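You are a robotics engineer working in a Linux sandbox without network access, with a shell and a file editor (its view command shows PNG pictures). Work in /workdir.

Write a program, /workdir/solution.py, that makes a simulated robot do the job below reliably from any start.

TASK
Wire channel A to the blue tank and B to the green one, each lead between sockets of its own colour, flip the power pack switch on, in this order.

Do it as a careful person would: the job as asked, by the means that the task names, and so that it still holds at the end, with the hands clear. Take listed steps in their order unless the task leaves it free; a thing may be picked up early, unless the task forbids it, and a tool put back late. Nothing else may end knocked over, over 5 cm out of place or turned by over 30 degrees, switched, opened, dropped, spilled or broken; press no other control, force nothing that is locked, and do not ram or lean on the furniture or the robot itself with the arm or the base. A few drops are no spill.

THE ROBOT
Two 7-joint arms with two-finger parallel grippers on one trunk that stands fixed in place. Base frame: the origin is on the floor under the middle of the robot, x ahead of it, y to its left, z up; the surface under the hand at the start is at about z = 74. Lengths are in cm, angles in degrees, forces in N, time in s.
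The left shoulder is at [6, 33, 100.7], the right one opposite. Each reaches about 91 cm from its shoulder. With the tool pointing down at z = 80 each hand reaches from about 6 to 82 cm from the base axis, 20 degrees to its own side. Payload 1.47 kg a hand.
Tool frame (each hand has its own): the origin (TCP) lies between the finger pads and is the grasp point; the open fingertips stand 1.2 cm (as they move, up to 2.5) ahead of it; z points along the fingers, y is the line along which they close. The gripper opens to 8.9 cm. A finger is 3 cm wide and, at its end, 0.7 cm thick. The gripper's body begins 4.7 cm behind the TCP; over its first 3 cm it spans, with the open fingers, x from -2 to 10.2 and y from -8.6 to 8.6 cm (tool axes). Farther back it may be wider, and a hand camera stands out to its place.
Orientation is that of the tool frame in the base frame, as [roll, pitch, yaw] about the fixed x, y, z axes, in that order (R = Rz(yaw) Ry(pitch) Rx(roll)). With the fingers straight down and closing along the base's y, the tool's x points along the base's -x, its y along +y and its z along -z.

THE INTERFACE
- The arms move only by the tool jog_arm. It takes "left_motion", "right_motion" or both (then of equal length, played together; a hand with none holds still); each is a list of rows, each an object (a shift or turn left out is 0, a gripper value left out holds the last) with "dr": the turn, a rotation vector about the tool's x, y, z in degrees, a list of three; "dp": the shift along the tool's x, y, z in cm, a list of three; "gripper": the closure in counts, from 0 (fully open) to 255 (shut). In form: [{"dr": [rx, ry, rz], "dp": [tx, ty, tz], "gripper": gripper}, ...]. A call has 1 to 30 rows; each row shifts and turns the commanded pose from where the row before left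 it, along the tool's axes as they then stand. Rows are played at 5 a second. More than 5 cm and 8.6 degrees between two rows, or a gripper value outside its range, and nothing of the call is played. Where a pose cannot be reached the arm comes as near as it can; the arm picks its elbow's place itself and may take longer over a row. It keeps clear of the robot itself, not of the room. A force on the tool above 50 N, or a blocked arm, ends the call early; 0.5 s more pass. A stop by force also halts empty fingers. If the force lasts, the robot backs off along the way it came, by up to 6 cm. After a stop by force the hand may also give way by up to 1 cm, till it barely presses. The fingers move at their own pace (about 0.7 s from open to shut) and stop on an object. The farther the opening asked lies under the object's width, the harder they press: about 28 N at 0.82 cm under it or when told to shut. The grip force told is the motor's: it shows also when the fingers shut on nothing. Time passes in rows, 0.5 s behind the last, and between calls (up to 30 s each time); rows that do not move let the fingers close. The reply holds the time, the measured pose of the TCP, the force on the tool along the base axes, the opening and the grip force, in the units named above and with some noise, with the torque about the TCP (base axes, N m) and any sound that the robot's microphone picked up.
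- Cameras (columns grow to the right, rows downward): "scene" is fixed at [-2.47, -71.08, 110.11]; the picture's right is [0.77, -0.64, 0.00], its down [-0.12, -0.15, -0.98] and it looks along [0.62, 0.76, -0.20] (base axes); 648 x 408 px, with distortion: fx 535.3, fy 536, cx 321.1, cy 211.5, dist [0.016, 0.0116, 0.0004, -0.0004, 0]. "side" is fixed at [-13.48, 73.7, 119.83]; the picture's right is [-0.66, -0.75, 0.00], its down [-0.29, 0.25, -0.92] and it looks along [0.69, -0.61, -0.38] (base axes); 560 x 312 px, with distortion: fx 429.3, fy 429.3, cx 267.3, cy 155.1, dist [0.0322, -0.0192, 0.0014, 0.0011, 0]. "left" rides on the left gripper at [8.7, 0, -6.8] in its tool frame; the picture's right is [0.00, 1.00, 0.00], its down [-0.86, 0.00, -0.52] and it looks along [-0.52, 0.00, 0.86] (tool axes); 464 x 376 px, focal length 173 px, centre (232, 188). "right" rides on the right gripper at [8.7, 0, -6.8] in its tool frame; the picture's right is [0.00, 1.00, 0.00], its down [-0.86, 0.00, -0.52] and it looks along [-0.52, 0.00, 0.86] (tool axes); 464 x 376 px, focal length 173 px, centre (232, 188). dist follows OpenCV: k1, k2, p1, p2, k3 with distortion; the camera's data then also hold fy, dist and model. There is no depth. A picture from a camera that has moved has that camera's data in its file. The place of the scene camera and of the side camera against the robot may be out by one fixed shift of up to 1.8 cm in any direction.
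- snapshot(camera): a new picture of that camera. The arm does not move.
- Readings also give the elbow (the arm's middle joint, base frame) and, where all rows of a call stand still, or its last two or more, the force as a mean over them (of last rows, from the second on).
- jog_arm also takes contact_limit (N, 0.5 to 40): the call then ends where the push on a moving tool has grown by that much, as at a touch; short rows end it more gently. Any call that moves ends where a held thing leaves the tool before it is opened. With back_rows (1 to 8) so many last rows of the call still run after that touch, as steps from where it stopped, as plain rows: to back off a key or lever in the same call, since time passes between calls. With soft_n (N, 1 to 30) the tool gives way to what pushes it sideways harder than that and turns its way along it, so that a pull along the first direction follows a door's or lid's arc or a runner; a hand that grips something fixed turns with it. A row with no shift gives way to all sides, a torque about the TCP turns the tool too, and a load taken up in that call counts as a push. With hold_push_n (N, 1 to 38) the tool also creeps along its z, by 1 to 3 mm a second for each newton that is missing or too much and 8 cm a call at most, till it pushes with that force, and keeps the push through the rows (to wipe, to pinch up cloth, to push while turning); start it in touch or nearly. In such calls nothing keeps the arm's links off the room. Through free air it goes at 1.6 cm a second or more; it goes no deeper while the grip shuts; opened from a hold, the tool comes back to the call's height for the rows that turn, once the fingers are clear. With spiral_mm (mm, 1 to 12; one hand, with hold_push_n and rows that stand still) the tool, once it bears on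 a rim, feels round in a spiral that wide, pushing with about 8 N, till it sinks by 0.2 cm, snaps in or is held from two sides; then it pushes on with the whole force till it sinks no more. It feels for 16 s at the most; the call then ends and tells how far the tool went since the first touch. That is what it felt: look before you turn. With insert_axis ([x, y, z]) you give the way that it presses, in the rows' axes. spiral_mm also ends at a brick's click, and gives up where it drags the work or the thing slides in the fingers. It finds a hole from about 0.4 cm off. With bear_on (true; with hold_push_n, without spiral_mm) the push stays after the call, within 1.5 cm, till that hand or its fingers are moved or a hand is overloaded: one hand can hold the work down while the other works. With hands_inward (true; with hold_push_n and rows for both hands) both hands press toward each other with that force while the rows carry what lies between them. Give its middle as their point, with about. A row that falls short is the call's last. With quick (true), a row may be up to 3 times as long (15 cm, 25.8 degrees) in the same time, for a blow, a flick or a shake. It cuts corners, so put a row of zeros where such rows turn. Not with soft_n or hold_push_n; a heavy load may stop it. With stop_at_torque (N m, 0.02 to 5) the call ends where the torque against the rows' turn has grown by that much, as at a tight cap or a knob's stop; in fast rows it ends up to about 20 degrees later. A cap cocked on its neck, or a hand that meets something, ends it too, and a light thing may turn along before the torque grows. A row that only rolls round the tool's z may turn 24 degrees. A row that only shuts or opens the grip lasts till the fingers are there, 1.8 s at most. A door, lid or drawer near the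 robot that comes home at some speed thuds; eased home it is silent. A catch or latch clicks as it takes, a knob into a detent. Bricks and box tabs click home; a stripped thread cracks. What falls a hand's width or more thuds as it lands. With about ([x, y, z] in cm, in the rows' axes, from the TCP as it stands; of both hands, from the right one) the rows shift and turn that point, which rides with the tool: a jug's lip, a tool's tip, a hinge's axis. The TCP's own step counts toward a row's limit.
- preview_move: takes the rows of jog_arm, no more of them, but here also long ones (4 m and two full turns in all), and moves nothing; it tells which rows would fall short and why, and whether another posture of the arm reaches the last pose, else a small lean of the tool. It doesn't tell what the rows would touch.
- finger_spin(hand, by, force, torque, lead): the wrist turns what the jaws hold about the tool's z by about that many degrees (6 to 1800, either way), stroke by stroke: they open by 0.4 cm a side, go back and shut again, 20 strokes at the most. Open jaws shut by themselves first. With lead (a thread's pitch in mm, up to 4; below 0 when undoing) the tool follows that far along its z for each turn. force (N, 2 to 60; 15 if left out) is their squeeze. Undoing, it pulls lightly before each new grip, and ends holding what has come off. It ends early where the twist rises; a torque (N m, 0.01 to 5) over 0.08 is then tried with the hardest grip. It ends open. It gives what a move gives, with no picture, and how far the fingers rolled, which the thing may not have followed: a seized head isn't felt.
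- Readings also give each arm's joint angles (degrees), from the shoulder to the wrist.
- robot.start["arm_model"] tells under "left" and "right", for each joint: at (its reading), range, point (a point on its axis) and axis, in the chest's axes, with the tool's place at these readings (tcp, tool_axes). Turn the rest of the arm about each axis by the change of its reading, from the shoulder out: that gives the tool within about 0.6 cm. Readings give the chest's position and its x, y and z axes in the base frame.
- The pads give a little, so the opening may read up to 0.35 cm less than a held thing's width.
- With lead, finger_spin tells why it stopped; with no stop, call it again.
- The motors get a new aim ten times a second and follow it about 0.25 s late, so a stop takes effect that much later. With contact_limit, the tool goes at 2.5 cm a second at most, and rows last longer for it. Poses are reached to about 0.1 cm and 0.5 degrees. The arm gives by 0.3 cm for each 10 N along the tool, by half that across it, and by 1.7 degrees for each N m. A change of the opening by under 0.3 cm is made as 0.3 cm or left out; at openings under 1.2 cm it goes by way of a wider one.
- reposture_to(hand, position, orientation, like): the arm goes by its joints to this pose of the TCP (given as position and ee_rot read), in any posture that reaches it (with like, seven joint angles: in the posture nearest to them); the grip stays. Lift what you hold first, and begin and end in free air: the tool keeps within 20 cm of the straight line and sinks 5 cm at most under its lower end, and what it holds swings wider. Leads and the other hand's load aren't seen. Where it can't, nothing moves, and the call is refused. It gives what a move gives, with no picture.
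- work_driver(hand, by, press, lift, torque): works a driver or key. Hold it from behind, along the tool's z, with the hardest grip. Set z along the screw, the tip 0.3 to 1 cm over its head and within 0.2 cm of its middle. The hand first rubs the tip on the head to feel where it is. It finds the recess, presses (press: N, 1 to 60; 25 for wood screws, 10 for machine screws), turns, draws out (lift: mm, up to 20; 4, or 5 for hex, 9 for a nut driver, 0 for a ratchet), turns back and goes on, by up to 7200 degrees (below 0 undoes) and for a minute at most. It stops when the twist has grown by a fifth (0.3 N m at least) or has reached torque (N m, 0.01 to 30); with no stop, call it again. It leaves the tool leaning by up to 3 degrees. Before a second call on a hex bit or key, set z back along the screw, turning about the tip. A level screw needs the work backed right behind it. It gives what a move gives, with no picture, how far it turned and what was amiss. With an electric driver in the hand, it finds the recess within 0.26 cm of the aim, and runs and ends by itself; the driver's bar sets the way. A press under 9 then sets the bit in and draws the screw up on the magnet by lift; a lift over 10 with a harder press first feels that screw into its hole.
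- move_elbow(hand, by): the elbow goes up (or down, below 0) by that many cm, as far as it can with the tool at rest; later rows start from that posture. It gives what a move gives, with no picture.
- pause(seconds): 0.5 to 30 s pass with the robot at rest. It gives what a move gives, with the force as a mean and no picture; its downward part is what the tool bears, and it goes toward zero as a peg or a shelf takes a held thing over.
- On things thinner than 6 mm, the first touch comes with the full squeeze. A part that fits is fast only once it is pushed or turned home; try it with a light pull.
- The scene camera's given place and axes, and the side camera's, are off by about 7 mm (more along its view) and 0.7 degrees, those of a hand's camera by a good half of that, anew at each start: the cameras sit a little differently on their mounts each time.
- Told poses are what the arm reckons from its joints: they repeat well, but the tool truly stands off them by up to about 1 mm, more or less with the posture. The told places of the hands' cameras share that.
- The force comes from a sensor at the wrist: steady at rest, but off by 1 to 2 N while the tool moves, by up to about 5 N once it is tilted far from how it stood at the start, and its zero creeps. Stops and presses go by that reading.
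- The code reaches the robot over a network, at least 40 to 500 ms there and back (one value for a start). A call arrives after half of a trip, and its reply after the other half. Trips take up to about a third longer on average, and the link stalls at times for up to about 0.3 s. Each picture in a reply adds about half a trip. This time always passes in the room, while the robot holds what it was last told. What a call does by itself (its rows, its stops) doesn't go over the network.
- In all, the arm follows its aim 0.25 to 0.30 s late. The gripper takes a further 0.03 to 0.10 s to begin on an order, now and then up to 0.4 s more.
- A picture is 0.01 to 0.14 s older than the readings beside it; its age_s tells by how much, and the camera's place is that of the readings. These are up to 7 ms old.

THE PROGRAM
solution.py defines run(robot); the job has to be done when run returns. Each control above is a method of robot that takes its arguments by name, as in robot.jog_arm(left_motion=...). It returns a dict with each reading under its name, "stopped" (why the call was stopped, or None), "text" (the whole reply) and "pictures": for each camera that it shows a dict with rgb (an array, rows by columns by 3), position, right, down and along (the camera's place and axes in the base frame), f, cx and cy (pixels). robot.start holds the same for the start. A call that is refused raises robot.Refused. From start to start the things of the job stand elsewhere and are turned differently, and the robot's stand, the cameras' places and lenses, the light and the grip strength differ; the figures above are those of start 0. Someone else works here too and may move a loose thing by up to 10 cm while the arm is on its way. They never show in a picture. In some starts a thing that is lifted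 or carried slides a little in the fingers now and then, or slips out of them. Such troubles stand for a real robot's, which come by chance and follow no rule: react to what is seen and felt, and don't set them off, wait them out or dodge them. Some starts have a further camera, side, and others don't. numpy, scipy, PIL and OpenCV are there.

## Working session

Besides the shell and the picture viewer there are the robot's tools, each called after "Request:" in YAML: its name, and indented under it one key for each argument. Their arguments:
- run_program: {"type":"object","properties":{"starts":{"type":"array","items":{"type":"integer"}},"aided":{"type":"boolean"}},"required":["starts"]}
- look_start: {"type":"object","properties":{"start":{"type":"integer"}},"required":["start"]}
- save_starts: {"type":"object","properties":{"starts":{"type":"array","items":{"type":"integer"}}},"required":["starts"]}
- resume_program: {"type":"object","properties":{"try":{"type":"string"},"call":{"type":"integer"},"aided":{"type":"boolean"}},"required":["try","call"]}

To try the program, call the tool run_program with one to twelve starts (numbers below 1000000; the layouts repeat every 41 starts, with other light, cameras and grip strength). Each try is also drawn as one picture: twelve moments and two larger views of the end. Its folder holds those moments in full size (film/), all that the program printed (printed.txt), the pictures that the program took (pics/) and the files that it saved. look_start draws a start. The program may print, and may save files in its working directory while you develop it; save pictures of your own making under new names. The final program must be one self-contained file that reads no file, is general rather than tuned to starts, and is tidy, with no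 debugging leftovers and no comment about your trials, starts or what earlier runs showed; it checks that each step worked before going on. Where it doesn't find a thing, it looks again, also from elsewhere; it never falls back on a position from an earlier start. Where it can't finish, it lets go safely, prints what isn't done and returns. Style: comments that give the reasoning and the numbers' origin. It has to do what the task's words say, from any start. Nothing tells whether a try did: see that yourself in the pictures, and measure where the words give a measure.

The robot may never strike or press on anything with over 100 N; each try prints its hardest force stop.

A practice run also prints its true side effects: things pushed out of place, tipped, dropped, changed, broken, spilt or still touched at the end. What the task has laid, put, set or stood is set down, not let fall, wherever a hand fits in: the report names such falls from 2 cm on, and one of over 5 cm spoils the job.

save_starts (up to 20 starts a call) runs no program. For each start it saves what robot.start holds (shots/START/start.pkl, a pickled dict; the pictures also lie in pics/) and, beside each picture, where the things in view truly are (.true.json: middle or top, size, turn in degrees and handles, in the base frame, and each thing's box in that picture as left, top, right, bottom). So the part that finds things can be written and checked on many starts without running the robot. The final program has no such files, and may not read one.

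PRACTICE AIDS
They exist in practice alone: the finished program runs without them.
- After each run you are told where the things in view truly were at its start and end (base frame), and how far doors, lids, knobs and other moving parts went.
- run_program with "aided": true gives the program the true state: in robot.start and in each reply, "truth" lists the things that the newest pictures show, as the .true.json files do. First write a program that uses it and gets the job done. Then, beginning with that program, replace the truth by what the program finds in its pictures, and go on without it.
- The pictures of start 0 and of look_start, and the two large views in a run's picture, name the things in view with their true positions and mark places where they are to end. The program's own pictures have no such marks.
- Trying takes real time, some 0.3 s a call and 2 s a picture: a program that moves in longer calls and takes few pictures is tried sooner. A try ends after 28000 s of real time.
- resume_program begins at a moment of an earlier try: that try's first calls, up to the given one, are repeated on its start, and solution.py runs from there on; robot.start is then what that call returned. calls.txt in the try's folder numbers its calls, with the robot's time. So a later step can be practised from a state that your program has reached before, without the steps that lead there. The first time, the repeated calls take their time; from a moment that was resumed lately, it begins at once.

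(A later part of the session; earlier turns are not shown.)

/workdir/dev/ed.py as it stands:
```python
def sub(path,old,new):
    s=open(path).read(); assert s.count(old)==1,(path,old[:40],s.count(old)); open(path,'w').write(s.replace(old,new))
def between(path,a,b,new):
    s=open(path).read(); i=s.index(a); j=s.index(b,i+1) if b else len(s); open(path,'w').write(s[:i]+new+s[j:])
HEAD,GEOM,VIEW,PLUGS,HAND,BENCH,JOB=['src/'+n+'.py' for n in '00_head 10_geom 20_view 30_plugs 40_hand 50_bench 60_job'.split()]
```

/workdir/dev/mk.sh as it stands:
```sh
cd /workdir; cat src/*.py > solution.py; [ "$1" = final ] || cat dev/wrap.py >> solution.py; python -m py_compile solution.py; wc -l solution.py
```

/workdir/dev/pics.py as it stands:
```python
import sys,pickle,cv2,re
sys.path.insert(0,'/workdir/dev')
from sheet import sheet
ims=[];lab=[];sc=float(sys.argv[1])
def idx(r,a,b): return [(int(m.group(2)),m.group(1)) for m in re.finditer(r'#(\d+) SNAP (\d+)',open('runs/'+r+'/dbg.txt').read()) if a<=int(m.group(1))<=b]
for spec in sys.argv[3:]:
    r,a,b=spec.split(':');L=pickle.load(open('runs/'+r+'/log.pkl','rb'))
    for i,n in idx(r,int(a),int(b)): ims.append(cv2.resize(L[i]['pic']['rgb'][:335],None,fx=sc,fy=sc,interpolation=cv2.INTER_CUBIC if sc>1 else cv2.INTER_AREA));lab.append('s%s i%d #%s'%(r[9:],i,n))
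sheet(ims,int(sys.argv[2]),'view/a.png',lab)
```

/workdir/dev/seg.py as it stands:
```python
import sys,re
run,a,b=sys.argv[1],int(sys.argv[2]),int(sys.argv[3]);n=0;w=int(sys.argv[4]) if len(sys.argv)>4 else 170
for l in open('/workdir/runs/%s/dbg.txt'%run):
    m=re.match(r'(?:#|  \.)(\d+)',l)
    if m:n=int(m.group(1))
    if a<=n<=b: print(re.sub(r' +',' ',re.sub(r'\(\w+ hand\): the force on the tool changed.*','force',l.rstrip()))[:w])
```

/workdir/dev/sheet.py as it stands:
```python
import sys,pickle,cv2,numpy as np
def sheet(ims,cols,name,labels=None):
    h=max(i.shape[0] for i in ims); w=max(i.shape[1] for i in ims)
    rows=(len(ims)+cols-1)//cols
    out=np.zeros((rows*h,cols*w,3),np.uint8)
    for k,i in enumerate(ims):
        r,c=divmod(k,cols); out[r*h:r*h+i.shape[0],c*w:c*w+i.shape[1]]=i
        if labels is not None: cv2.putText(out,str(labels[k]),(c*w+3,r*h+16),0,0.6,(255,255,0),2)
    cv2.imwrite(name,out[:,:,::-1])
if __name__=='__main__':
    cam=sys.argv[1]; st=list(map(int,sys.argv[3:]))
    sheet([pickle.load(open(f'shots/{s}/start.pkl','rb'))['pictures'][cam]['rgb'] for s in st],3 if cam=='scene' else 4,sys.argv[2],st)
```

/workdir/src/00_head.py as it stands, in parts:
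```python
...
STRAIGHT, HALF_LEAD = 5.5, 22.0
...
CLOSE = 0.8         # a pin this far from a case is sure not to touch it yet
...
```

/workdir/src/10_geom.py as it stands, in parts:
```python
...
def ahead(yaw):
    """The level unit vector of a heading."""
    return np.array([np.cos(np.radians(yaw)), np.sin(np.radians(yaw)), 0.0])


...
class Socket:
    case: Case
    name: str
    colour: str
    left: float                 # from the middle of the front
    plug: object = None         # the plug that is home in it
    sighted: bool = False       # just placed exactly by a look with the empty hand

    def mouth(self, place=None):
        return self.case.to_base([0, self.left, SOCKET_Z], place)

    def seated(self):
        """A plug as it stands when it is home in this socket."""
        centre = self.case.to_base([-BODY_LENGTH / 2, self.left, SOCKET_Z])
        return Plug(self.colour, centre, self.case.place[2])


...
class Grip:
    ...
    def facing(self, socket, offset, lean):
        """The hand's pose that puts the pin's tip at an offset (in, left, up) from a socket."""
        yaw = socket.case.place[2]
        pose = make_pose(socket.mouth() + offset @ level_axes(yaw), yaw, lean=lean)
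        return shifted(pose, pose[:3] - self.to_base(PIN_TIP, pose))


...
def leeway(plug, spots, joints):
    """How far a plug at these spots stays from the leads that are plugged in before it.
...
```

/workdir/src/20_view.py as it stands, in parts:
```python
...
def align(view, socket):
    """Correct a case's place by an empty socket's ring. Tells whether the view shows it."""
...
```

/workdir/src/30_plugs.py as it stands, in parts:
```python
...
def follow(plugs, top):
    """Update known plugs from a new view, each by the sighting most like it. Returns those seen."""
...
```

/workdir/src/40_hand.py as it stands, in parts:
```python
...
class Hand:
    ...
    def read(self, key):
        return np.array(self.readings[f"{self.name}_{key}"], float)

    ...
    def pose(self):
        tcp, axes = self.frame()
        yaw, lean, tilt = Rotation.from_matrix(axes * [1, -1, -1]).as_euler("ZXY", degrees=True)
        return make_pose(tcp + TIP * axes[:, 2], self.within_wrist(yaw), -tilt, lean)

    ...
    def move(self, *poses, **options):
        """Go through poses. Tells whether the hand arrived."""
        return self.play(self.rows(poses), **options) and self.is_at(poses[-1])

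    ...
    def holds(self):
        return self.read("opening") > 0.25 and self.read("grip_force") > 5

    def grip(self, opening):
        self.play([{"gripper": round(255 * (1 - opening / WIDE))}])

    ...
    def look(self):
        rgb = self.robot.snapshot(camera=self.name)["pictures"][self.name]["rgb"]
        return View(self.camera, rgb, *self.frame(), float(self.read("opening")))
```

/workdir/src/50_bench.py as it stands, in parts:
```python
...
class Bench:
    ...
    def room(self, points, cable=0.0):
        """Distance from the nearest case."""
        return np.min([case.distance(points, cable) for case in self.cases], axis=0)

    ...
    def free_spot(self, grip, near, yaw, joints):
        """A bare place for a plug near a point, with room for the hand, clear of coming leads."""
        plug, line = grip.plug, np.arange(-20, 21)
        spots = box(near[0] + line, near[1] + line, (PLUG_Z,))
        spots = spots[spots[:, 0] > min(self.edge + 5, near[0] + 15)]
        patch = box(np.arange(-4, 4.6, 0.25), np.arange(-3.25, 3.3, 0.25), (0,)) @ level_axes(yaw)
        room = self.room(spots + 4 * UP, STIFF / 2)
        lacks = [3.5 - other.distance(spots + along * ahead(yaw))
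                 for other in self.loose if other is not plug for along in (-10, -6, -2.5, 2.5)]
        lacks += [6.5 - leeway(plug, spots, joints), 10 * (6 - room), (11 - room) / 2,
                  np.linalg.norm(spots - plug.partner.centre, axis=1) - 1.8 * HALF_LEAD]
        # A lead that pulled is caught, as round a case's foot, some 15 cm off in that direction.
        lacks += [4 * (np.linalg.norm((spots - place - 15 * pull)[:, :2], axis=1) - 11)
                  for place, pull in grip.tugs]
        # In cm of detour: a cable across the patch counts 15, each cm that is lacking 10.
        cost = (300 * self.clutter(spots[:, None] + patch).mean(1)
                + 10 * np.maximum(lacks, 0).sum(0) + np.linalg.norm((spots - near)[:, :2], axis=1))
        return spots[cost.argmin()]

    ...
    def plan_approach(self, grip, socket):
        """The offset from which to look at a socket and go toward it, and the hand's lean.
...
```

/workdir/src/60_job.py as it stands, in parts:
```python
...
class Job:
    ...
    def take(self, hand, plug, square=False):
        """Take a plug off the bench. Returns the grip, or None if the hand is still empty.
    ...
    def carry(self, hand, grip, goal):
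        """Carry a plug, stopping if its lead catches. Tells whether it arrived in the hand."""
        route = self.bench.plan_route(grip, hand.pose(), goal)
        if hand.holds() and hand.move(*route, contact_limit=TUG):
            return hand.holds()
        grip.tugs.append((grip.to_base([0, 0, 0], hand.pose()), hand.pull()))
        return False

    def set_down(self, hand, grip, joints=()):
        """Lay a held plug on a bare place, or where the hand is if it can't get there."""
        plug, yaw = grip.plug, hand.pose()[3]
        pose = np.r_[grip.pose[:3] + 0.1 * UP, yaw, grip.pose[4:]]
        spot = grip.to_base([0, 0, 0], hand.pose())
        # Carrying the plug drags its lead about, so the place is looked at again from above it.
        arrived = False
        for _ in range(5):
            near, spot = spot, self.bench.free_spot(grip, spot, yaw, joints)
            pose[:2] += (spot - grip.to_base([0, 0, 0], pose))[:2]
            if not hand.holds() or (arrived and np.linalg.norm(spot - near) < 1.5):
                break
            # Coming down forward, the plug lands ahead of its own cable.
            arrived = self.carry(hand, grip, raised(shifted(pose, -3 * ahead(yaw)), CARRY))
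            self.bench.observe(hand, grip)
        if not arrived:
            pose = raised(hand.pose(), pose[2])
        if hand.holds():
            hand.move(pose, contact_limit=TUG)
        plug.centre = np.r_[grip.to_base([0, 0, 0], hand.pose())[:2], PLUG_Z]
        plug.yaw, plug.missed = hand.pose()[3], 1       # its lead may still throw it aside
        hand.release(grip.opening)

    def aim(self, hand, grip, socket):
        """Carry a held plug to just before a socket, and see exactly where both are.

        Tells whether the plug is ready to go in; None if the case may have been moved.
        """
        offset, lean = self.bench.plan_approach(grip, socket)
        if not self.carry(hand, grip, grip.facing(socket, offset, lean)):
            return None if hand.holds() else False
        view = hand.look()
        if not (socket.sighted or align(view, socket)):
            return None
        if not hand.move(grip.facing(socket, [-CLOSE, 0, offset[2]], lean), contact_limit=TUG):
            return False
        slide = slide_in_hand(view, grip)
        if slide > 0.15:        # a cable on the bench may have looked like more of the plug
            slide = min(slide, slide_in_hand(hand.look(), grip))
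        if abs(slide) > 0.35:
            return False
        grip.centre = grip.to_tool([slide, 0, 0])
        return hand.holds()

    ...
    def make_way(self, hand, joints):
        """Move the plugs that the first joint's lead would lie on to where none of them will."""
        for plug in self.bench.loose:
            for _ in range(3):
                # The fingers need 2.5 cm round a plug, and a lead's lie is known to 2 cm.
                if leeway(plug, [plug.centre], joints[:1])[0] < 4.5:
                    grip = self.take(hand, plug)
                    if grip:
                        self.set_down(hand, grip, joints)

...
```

View /workdir/view/a.png

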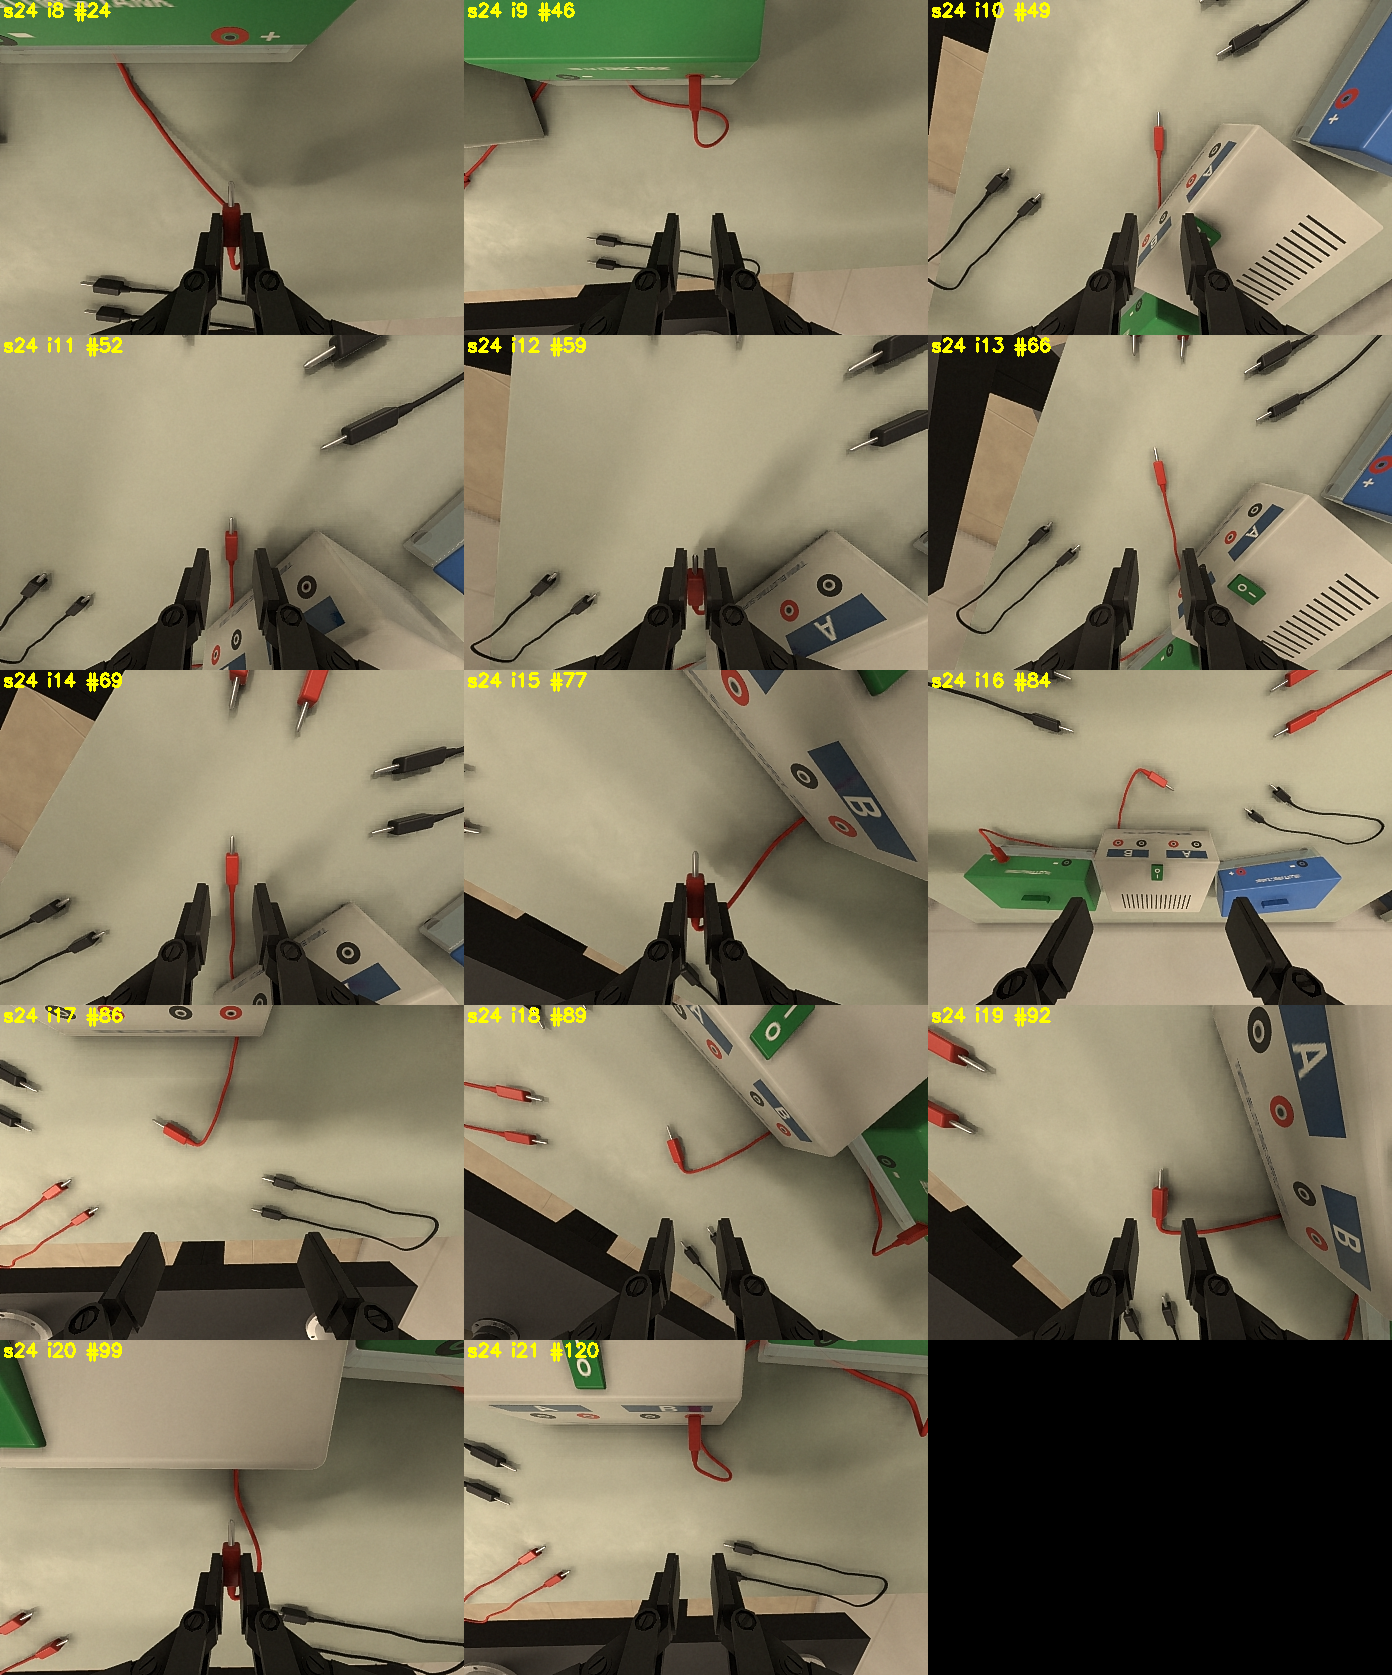

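```bash
cd /workdir && cp -r src /tmp/src_042 && python - <<'E'
exec(open('dev/ed.py').read())
between(JOB,'''        offset, lean = self.bench.plan_approach(grip, socket)
        if not self.carry''','''        if not hand.move(grip.facing(socket, [-CLOSE''','''        for _ in range(2):      # held back by the lead, the hand looks from there and cuts short
            offset, lean = self.bench.plan_approach(grip, socket)
            arrived = self.carry(hand, grip, grip.facing(socket, offset, lean))
            if not hand.holds():
                return False
            view = hand.look()
            socket.sighted = socket.sighted or align(view, socket)
            if arrived or not socket.sighted:
                break
        if not (arrived and socket.sighted):
            return None
''')
sub(JOB,'''        plug, yaw = grip.plug, hand.pose()[3]
''','''        # Turned against a taut lead, the plug would come to lie alongside its own cable.
        plug, yaw = grip.plug, (grip.pose if grip.tugs else hand.pose())[3]
''')
between(JOB,'''        for plug in self.bench.loose:
            for _ in range(3):
                # The fingers need''','''                    grip = self.take(hand, plug)''','''        for plug in sorted(self.bench.loose, key=lambda plug: -self.bench.room(plug.centre)):
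            for _ in range(3):
                if in_the_way(plug, joints):
''')
s=open(GEOM).read()
s=s.rstrip('\n')+'''


def in_the_way(plug, joints):
    """Whether the first joint's lead would come to lie too near this plug."""
    # The fingers need 2.5 cm round a plug, and a lead's lie is known to 2 cm.
    return leeway(plug, [plug.centre], joints[:1])[0] < 4.5


'''
open(GEOM,'w').write(s)
sub(GEOM,"# just placed exactly by a look with the empty hand","# just placed exactly by a look")
sub(BENCH,'''        lacks += [6.5 - leeway(plug, spots, joints), 10 * (6 - room), (11 - room) / 2,
                  np.linalg.norm(spots - plug.partner.centre, axis=1) - 1.8 * HALF_LEAD]
''','''        partner, clear = plug.partner, leeway(plug, spots, joints)
        lacks += [6.5 - clear, 10 * (6 - room), (11 - room) / 2,
                  np.linalg.norm(spots - partner.centre, axis=1) - 1.8 * HALF_LEAD]
        if partner in self.loose:
            # Laid across each other, a lead's ends get twisted together. So the plug keeps
            # to its own side, and leaves room for the other end if that has to follow.
            side = ahead(partner.yaw + 90)
            side *= np.sign((plug.centre - partner.centre) @ side)
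            lacks += [3.5 - (spots - partner.centre) @ side,
                      (11 * in_the_way(partner, joints) - clear) / 2]
''')
E
sh dev/mk.sh; grep -c "make_way/take/grip" runs/0{27,30,39}_*/dbg.txt | tr '\n' ' '; python dev/sum.py 027 030 | grep -E "^0|^ #[0-9]+  [Tt].*set_down#[0-9]+ [Tt<].* [A-Z]+ [A-Z]+:" | cut -c1-150
```

```text
1601 solution.py
runs/027_start16/dbg.txt:0 runs/027_start19/dbg.txt:3 runs/027_start43/dbg.txt:3 runs/027_start45/dbg.txt:0 runs/027_start47/dbg.txt:0 runs/027_start51/dbg.txt:3 runs/027_start54/dbg.txt:6 runs/027_start58/dbg.txt:3 runs/027_start9/dbg.txt:6 runs/030_start20/dbg.txt:3 runs/030_start21/dbg.txt:3 runs/030_start22/dbg.txt:6 runs/030_start23/dbg.txt:3 runs/030_start24/dbg.txt:12 runs/030_start25/dbg.txt:0 runs/030_start26/dbg.txt:0 runs/030_start27/dbg.txt:6 runs/030_start28/dbg.txt:3 runs/039_start24/dbg.txt:9 runs/039_start55/dbg.txt:3 runs/039_start64/dbg.txt:0 runs/039_start65/dbg.txt:9 runs/039_start67/dbg.txt:0 runs/039_start69/dbg.txt:3 027_start16 t 584/1022 
027_start19 t 672/1056 
027_start43 t 622/1129 
027_start45 t 592/931 
027_start47 t 518/857 
027_start51 t 796/1470 
027_start54 t 641/1000 
027_start58 t 518/845 
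027_start9 t 580/954 
030_start20 t 576/958 
030_start21 t 523/896 
030_start22 t 738/1259 
030_start23 t 711/1293 
030_start24 t 1216/2306 
 #96  T set_down#107 t(l0,t0,z74.1) set_down#124 <#126 set_down/carry stopped in row 5 (left> <#127 make_way/set_down stopped in row 2 (left> A RED: T
030_start25 t 612/950 
030_start26 t 886/1630 
030_start27 t 652/1156 
030_start28 t 686/1150 
```

Request:
run_program:
  starts: [24,65,106]

```text
start 24: the program ran to its end; ended at 689 s after 413 calls; force stops 0; side effects: none; picture: runs/043_start24/film.png
truly, at the start (base frame, cm): red lead middle [27.0, 25.3, 73.6]; red plug middle [32.5, 10.5, 74.6], turned -131.0 degrees; red plug middle [36.9, 12.9, 74.6], turned -158.0 degrees; black lead middle [53.1, 29.0, 74.2]; black plug middle [46.2, 15.6, 74.6], turned 59.0 degrees; black plug middle [50.5, 13.0, 74.6], turned 60.0 degrees; black lead middle [30.4, -33.2, 74.2]; black plug middle [32.4, -17.4, 74.6], turned 53.0 degrees; black plug middle [37.2, -18.8, 74.6], turned 68.0 degrees; red lead middle [54.7, -14.6, 74.2]; red plug middle [44.0, -2.9, 74.6], turned 122.0 degrees; red plug middle [48.2, -0.2, 74.6], turned 117.0 degrees; power pack switch middle [56.1, -5.1, 83.4], turned to -12.0 degrees (shut -12.0, open 12.0); green blotting tank middle [64.7, -29.8, 79.3], turned -94.0 degrees; power pack middle [62.8, -5.2, 78.6], turned -91.0 degrees
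truly, at the end (base frame, cm): red lead middle [44.4, 2.9, 76.3]; red plug middle [60.7, 12.7, 78.8], turned 160.0 degrees; red plug middle [52.7, -2.1, 78.8], turned 167.0 degrees; black lead middle [43.1, 15.0, 76.0]; black plug middle [58.0, 24.4, 78.8], turned -117.0 degrees; black plug middle [52.8, 2.1, 78.8], turned 170.0 degrees; black lead middle [44.5, -19.2, 76.9]; black plug middle [59.1, -22.9, 78.8], turned 24.0 degrees; black plug middle [52.6, -7.9, 78.8], turned 20.0 degrees; red lead middle [56.2, -23.2, 75.5]; red plug middle [57.5, -34.8, 78.8], turned -95.0 degrees; red plug middle [52.5, -12.1, 78.8], turned -91.0 degrees; power pack switch middle [56.3, -5.1, 83.4], turned to 12.0 degrees (shut -12.0, open 12.0); green blotting tank middle [65.5, -29.9, 79.3], turned -98.0 degrees; blue blotting tank middle [66.4, 20.2, 79.3], turned -77.0 degrees
truly, parts that move: power pack switch turns from -12 (shut) to 12 (open) degrees: -12 at the start, -12 to 12 on the way, 12 at the end
Done: finding the things
Done: wiring channel A to the blue tank
Done: wiring channel B to the green tank
Done: switching the power pack on

start 65: the program ran to its end; ended at 801 s after 448 calls; force stops 0; side effects: none; picture: runs/043_start65/film.png
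truly, at the start (base frame, cm): red lead middle [27.0, 25.3, 73.6]; red plug middle [32.5, 10.5, 74.6], turned -131.0 degrees; red plug middle [36.9, 12.9, 74.6], turned -158.0 degrees; black lead middle [53.1, 29.0, 74.2]; black plug middle [46.2, 15.6, 74.6], turned 59.0 degrees; black plug middle [50.5, 13.0, 74.6], turned 60.0 degrees; black lead middle [30.4, -33.2, 74.2]; black plug middle [32.4, -17.4, 74.6], turned 53.0 degrees; black plug middle [37.2, -18.8, 74.6], turned 68.0 degrees; red lead middle [54.7, -14.6, 74.2]; red plug middle [44.0, -2.9, 74.6], turned 122.0 degrees; red plug middle [48.2, -0.2, 74.6], turned 117.0 degrees; power pack switch middle [56.1, -5.1, 83.4], turned to -12.0 degrees (shut -12.0, open 12.0); power pack middle [62.8, -5.2, 78.6], turned -91.0 degrees; blue blotting tank middle [66.4, 20.2, 79.3], turned -77.0 degrees
truly, at the end (base frame, cm): red lead middle [44.1, 4.0, 76.2]; red plug middle [60.7, 12.7, 78.8], turned 159.0 degrees; red plug middle [52.7, -2.1, 78.8], turned 128.0 degrees; black lead middle [43.1, 15.0, 76.0]; black plug middle [58.0, 24.4, 78.8], turned 150.0 degrees; black plug middle [52.8, 2.1, 78.8], turned 177.0 degrees; black lead middle [42.7, -18.6, 76.0]; black plug middle [58.0, -23.3, 78.8], turned 9.0 degrees; black plug middle [52.6, -7.9, 78.8], turned 76.0 degrees; red lead middle [54.7, -22.0, 75.3]; red plug middle [57.0, -35.2, 78.8], turned -90.0 degrees; red plug middle [52.5, -12.1, 78.8], turned 109.0 degrees; power pack switch middle [56.3, -5.1, 83.4], turned to 12.0 degrees (shut -12.0, open 12.0); green blotting tank middle [64.7, -29.8, 79.3], turned -94.0 degrees; blue blotting tank middle [66.4, 20.2, 79.3], turned -77.0 degrees
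truly, parts that move: power pack switch turns from -12 (shut) to 12 (open) degrees: -12 at the start, -12 to 12 on the way, 12 at the end
Done: finding the things
Done: wiring channel A to the blue tank
Done: wiring channel B to the green tank
Done: switching the power pack on

start 106: the program ran to its end; ended at 1347 s after 635 calls; force stops 2, the hardest at 50 N; side effects: none; picture: runs/043_start106/film.png
truly, at the start (base frame, cm): red lead middle [27.0, 25.3, 73.6]; red plug middle [32.5, 10.5, 74.6], turned -131.0 degrees; red plug middle [36.9, 12.9, 74.6], turned -158.0 degrees; black lead middle [53.1, 29.0, 74.2]; black plug middle [46.2, 15.6, 74.6], turned 59.0 degrees; black plug middle [50.5, 13.0, 74.6], turned 60.0 degrees; black lead middle [30.4, -33.2, 74.2]; black plug middle [32.4, -17.4, 74.6], turned 53.0 degrees; black plug middle [37.2, -18.8, 74.6], turned 68.0 degrees; red lead middle [54.7, -14.6, 74.2]; red plug middle [44.0, -2.9, 74.6], turned 122.0 degrees; red plug middle [48.2, -0.2, 74.6], turned 117.0 degrees; power pack switch middle [56.1, -5.1, 83.4], turned to -12.0 degrees (shut -12.0, open 12.0)
truly, at the end (base frame, cm): red lead middle [44.1, 4.0, 76.2]; red plug middle [60.7, 12.7, 78.8], turned 126.0 degrees; red plug middle [52.7, -2.1, 78.8], turned 141.0 degrees; black lead middle [43.1, 15.0, 76.0]; black plug middle [58.0, 24.4, 78.8], turned 143.0 degrees; black plug middle [52.8, 2.1, 78.8], turned -171.0 degrees; black lead middle [42.2, -18.3, 75.8]; black plug middle [57.9, -23.3, 78.8], turned 63.0 degrees; black plug middle [52.6, -7.9, 78.8], turned 57.0 degrees; red lead middle [54.0, -21.8, 74.8]; red plug middle [57.0, -35.3, 78.8], turned -91.0 degrees; red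 plug middle [43.8, -17.2, 74.8], turned 76.0 degrees; power pack switch middle [56.1, -5.1, 83.4], turned to -12.0 degrees (shut -12.0, open 12.0); green blotting tank middle [64.7, -29.8, 79.3], turned -94.0 degrees; blue blotting tank middle [66.4, 20.2, 79.3], turned -77.0 degrees
truly, parts that move: power pack switch turns from -12 (shut) to 12 (open) degrees: -12 at the start, -12 to -12 on the way, -12 at the end
Done: finding the things
Done: wiring channel A to the blue tank
Stopped: the red plug would not go home at B. Not done: wiring channel B to the green tank, switching the power pack on
```

```bash
cd /workdir; python dev/sum.py 043 | sed -E 's/\[p[^]]* ok\]/OK/g; s/stopped in row/stop/g; s/ \((righ|left|rig)>/>/g' | cut -c1-1500
```

```text
043_start106 t 1346/2367 
 #11  BLUE BLACK: T s0.12 OK 
 #44  T set_down#55 BLUE RED: T s-0.12 OK 
 #96  T set_down#107 t(l0,t-0,z74.2) set_down#124 A RED: T s-0.02 OK 
 #164  A BLACK: T s0.16 s0.08 OK 
 #205  GREEN RED: T s0.02 OK 
 #238  GREEN BLACK: T s0.06 wedge wedge OK 
 #279  B BLACK: T s0.02 OK 
 #314  B RED: t(l0,t0,z74.1) set_down#325 T <#344 aim/carry stop 2> align- set_down#344 find_case_again#349 T <#368 aim/carry stop 2> set_down#368 T s-0.06 miss miss miss miss miss miss miss miss set_down#428 <#434 set_down/carry stop 4> <#436 set_down/carry stop 2> t(l0,t10,z74.3) set_down#453 <#455 set_down/carry stop 3> t(l0,t10,z74.4) set_down#472 <#474 set_down/carry stop 3> drag_out#483 <#488 drag_out/nudge/nudge stop 9> <#491 drag_out/nudge/nudge stop 29> take- t(l0,t10,z74.3) set_down#503 <#505 set_down/carry stop 3> t(l0,t10,z74.3) set_down#522 <#524 set_down/carry stop 3> drag_out#533 <#538 drag_out/nudge/nudge stop 9> <#541 drag_out/nudge/nudge stop 6> take- t(l0,t0,z74.2) set_down#553 <#555 set_down/carry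 stop 3> t(l0,t-0,z74.1) set_down#572 <#574 set_down/carry stop 3> drag_out#583 <#588 drag_out/nudge/nudge stop 9> <#591 drag_out/nudge/nudge stop 7> take- t(l0,t0,z74.4) set_down#603 <#605 set_down/carry stop 3> t(l-0,t-0,z74.1) set_down#622 <#624 set_down/carry stop 3>
   Stopped: the red plug would not go home at B. Not done: wiring channel B to the green tank, switching the power pack on
043_start24 t 689/1115 
 #11  BLUE BLACK: T s0.06 OK 
 #45  T set_down#56 BLUE RED: T s-0.18 OK 
 #96  T set_down#107 t(l0,t0,z74.2) set_down#124 A RED: T s-0.10 OK 
 #165  A BLACK: T s0.02 OK 
 #205  GREEN RED: T s-0.14 OK 
 #239  GREEN BLACK: T s0.06 [p4 r6 t7.8 d2.05 F9,2,4 M8,-20] OK 
 #282  B BLACK: T s0.02 OK 
 #317  B RED: t(l-0,t0,z74.1) set_down#328 <#331 set_down/carry stop 4> <#335 set_down stop 2> t(l0,t10,z74.4) set_down#348 <#350 set_down/carry stop 3> T <#369 aim/carry stop 8> s0.08 OK 8.56 -5.08 84.26 -1.18 -0.18 24.9 ] F [-0.8  0.3  3. ] click
   Done: switching the power pack on
043_start65 t 800/1250 
 #11  BLUE BLACK: T s0.16 s0.16 OK 
 #45  T set_down#56 BLUE RED: T s-0.08 OK 
 #97  T set_down#108 t(l-0,t0,z74.1) set_down#125 A RED: T s0.04 OK 
 #165  A BLACK: T s0.14 OK 
 #206  GREEN RED: T s0.00 OK 
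 #240  GREEN BLACK: T s0.04 OK 
 #274  B BLACK: T s-0.02 OK 
 #308  B RED: t(l-0,t-0,z74.1) set_down#319 T <#338 aim/carry stop 2> align- set_down#338 find_case_again#343 t(l0,t10,z74.5) set_down#360 <#364 set_down stop 2> T <#379 aim/carry stop 2> s-0.06 miss miss miss miss wedge wedge OK 8.7  -5.23 84.34 -1.46  0.09 25.3 ] F [-0.1 -0.8  6.1] click
   Done: switching the power pack on
```

```bash
cd /workdir && python dev/seg.py 043_start106 342 400 200 | grep -vE "plan_route|plan_grip|travel|observe|/grip" | cut -c1-190; python dev/pics.py 1.0 3 043_start106:338:460
```

```text
 .343 [ 36.67 -7.54 74.71 151.67 -0.2 10. ] F [-0.3 0.5 -0.9]
== take -> <grip [ 36.68 -7.53 74.4 151.67 -0.2 10. ] 3.0 True [ 0.27 -0. 2.34]>
== plan_approach [<grip [ 36.68 -7.53 74.4 151.67 -0.2 10. ] 3.0 True [ 0.27 -0. 2.34]> <B red [53.79 -5.07 -1.2 ]>] -> [[-7.3 0. 0.5] 0]
#344 t670/953 jog r plug_in/aim/carry/move [37.28, -7.88, 80.42] [179.8, -9.9, 151.7] F [2.5, -0.1, -1.9] op 1.21 [ 137 -31 -103 138 -31 44 -94] stopped in row 2 force
#345 SNAP 51 right fill/plug_in/aim
== align [<B red [53.79 -5.07 -1.2 ]>] -> False
>> set_down [<grip [ 36.68 -7.53 74.4 151.67 -0.2 10. ] 3.0 True [ 0.27 -0. 2.34]>]
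== free_spot [<grip [ 36.68 -7.53 74.4 151.67 -0.2 10. ] 3.0 True [ 0.27 -0. 2.34]> [36.7 -7.56 78.16] 151.67 []] -> [38.7 -7.56 74.6 ]
#346 t677/973 jog r set_down/carry/move [41.73, -9.27, 81.72] [179.8, -10.0, 151.7] F [-0.9, 0.7, -0.7] op 1.21 [ 137 -34 -105 130 -32 50 -98]
== free_spot [<grip [ 36.68 -7.53 74.4 151.67 -0.2 10. ] 3.0 True [ 0.27 -0. 2.34]> [38.7 -7.56 74.6 ] 151.67 []] -> [38.7 -7.56 74.6 ]
#348 t682/989 jog r plug_in/set_down/move [39.25, -7.88, 76.97] [179.9, -10.0, 151.7] F [-0.4, 0.7, -0.9] op 1.21 [ 146 -36 -114 134 -37 42 -92]
 .350 [ 39.09 -7.75 75.94 151.67 -0.2 10. ] F [-0.2 0.3 -0.6]
== set_down -> None
>> find_case_again [<pack [53.79 -5.07 -1.2 ]>]
#351 t690/995 jog r find_case_again/rise/move [39.55, -8.04, 90.02] [179.8, -10.0, 151.7] F [-0.1, 0.7, -1.1] op 3.0 [123 -30 -84 129 -24 60 -98]
#354 SNAP 53 right plug_in/find_case_again
== find_cases [[] [<pack [53.78 -5.02 -0.35]>]] -> True
== align [<B red [53.89 -5.03 -0.95]>] -> True
== find_case_again -> None
#356 SNAP 54 right fill/plug_in/face
== align [<B red [53.7 -5.07 -1.15]>] -> True
>> take [<red [38.66 -7.56] 152>]
#361 t716/1014 jog r take/confirm/move [38.92, -7.78, 81.86] [-179.9, -10.4, 151.0] F [-0.4, 0.5, -0.5] op 2.96 [134 -44 -97 132 -44 56 -85]
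#364 t720/1017 jog r fill/take/move [39.17, -8.03, 79.3] [180.0, -9.8, 151.0] F [-0.3, 0.6, -1.0] op 2.96 [ 137 -45 -102 133 -47 52 -84]
 .365 [ 38.81 -7.83 74.36 151.02 0.1 9.8 ] F [-0.4 0.5 -0.7]
 .367 [ 38.8 -7.82 74.68 151. -0. 9.8 ] F [-0.4 0.7 -1. ]
== take -> <grip [ 38.81 -7.81 74.39 151. -0. 9.8 ] 3.0 True [0.29 0. 2.33]>
== plan_approach [<grip [ 38.81 -7.81 74.39 151. -0. 9.8 ] 3.0 True [0.29 0. 2.33]> <B red [53.7 -5.07 -1.15]>] -> [[-3.3 0. 0.5] 0]
#368 t730/1032 jog r plug_in/aim/carry/move [39.13, -8.03, 81.13] [180.0, -9.8, 151.0] F [-0.4, 0.6, -0.7] op 0.0 [134 -45 -99 133 -45 54 -85] stopped in row 2 (right hand): the held thing l
>> set_down [<grip [ 38.81 -7.81 74.39 151. -0. 9.8 ] 3.0 True [0.29 0. 2.33]>]
== free_spot [<grip [ 38.81 -7.81 74.39 151. -0. 9.8 ] 3.0 True [0.29 0. 2.33]> [38.53 -7.7 78.88] 151.00 []] -> [36.53 -6.7 74.6 ]
 .370 [ 38.98 -7.92 80.17 151. -0. 9.8 ] F [-0.3 0.8 -0.8]
== set_down -> None
>> take [<red [38.53 -7.7 ] 151>]
#371 t739/1039 jog r take/rise/move [39.32, -8.12, 89.99] [180.0, -9.8, 151.0] F [-0.3, 0.8, -0.9] op 3.0 [125 -43 -83 128 -36 66 -88]
#376 t745/1042 jog r take/confirm/move [38.53, -7.86, 81.8] [-179.8, -10.4, 145.6] F [-0.5, 0.9, -0.8] op 3.0 [133 -42 -97 134 -42 53 -81]
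#379 t749/1045 jog r fill/take/move [38.87, -8.06, 79.32] [-179.9, -10.3, 145.6] F [-0.4, 0.5, -0.7] op 3.0 [ 136 -44 -103 134 -45 50 -80]
 .380 [ 38.56 -7.97 74.38 145.62 0.1 10.3 ] F [-0.3 0.7 -1. ]
 .382 [ 38.53 -7.95 74.71 145.6 0. 10.1 ] F [ 0. 0.4 -0.8]
== take -> <grip [ 38.54 -7.96 74.39 145.6 0. 10.1 ] 3.0 True [0.36 0. 2.35]>
== plan_approach [<grip [ 38.54 -7.96 74.39 145.6 0. 10.1 ] 3.0 True [0.36 0. 2.35]> <B red [53.7 -5.07 -1.15]>] -> [[-7.3 0. 0.5] 0]
#383 t764/1088 jog r plug_in/aim/carry/move [42.33, -11.99, 81.49] [180.0, -10.1, -1.2] F [0.6, 1.0, -1.4] op 1.21 [ 141 -6 -111 146 -25 26 53]
#384 SNAP 59 right fill/plug_in/aim
== align [<B red [53.78 -5.07 -1.15]>] -> True
#385 t769/1106 jog r fill/plug_in/aim/move [48.92, -12.02, 81.6] [180.0, -10.1, -1.2] F [-0.7, 0.7, -0.5] op 1.21 [ 150 -20 -124 132 -40 34 58]
== slide_in_hand [<grip [ 38.54 -7.96 74.39 145.6 0. 10.1 ] 3.0 True [0.36 0. 2.35]>] -> -0.06
>> run []
#386 t770/1108 jog r find_hole/move [48.79, -12.07, 81.03] [180.0, -10.1, -1.2] F [-1.0, 0.9, -0.5] op 1.21 [ 152 -20 -126 132 -41 32 59]
 .387 [ 49.87 -12.03 78.62 -1.22 -0.1 10.1 ] F [-0.9 0.7 -0.5]
 .388 enter pin [-0.19 0.05 -0. ] F [-2.5 -0.7 0.3] M [-5. 1. -0.] [-1.2 -0.1 9.9] g 28.0 in 0.22 [0 0]
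 .389 enter pin [-0.18 0.09 -0.08] F [-7.9 1. 2.5] M [4. 9. 3.] [-1.1 0.2 9.4] g 27.5 in 0.22 [0 0]
 .390 draw_out pin [-0.73 -0.03 -0.01] F [ 0.1 -0.2 -0.1] M [ 1. -1. 2.] [-1.1 0.3 9.9] g 27.8 in -0.93 [0 0]
== draw_out [] -> True
#391 t776/1123 jog r find_hole/move [49.1, -11.99, 81.03] [179.8, -5.4, -1.1] F [-0.8, 0.6, -0.7] op 1.21 [ 151 -24 -124 128 -37 39 55]
 .392 [ 49.81 -12.13 78.57 -1.02 -0.2 5.5 ] F [-0.8 0.6 -0.5]
 .393 enter pin [-0.17 0.01 -0.29] F [-0.6 0.2 -0.1] M [-3. -6. 0.] [-1. -0.2 5.5] g 27.5 in 0.22 [0 0]
 .394 enter pin [-0.16 0.03 -0.35] F [-4.6 -0.6 1. ] M [-5. -1. 0.] [-1. -0.3 5.2] g 27.3 in 0.22 [0 0]
 .395 enter pin [-0.14 0.04 -0.38] F [-9.3 -0.6 2.3] M [-2. 3. 1.] [-0.9 -0.4 4.9] g 28.0 in 0.22 [0 0]
 .396 draw_out pin [-0.69 -0.14 -0.38] F [ 0.4 0.3 -0.2] M [-4. 5. -1.] [-1.1 -0.2 5.5] g 27.7 in -1.04 [0 0]
== draw_out [] -> True
#397 t782/1139 jog r find_hole/move [48.71, -11.9, 81.04] [179.9, -14.7, -1.1] F [-1.2, 0.7, -0.3] op 1.21 [ 155 -17 -129 135 -46 27 65]
 .398 [ 49.85 -12.2 78.52 -1.13 -0.1 14.7 ] F [-0.7 0.9 -0.5]
 .399 enter pin [-0.19 -0.01 0.21] F [-0.9 -0.2 0. ] M [ 6. -5. 1.] [-1.1 0. 14.6] g 28.2 in 0.22 [0 0]
 .400 enter pin [-0.18 -0.02 0.22] F [-4.6 -0.2 1.4] M [ 7. -3. 2.] [-1. -0.1 14.5] g 27.8 in 0.22 [0 0]
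```

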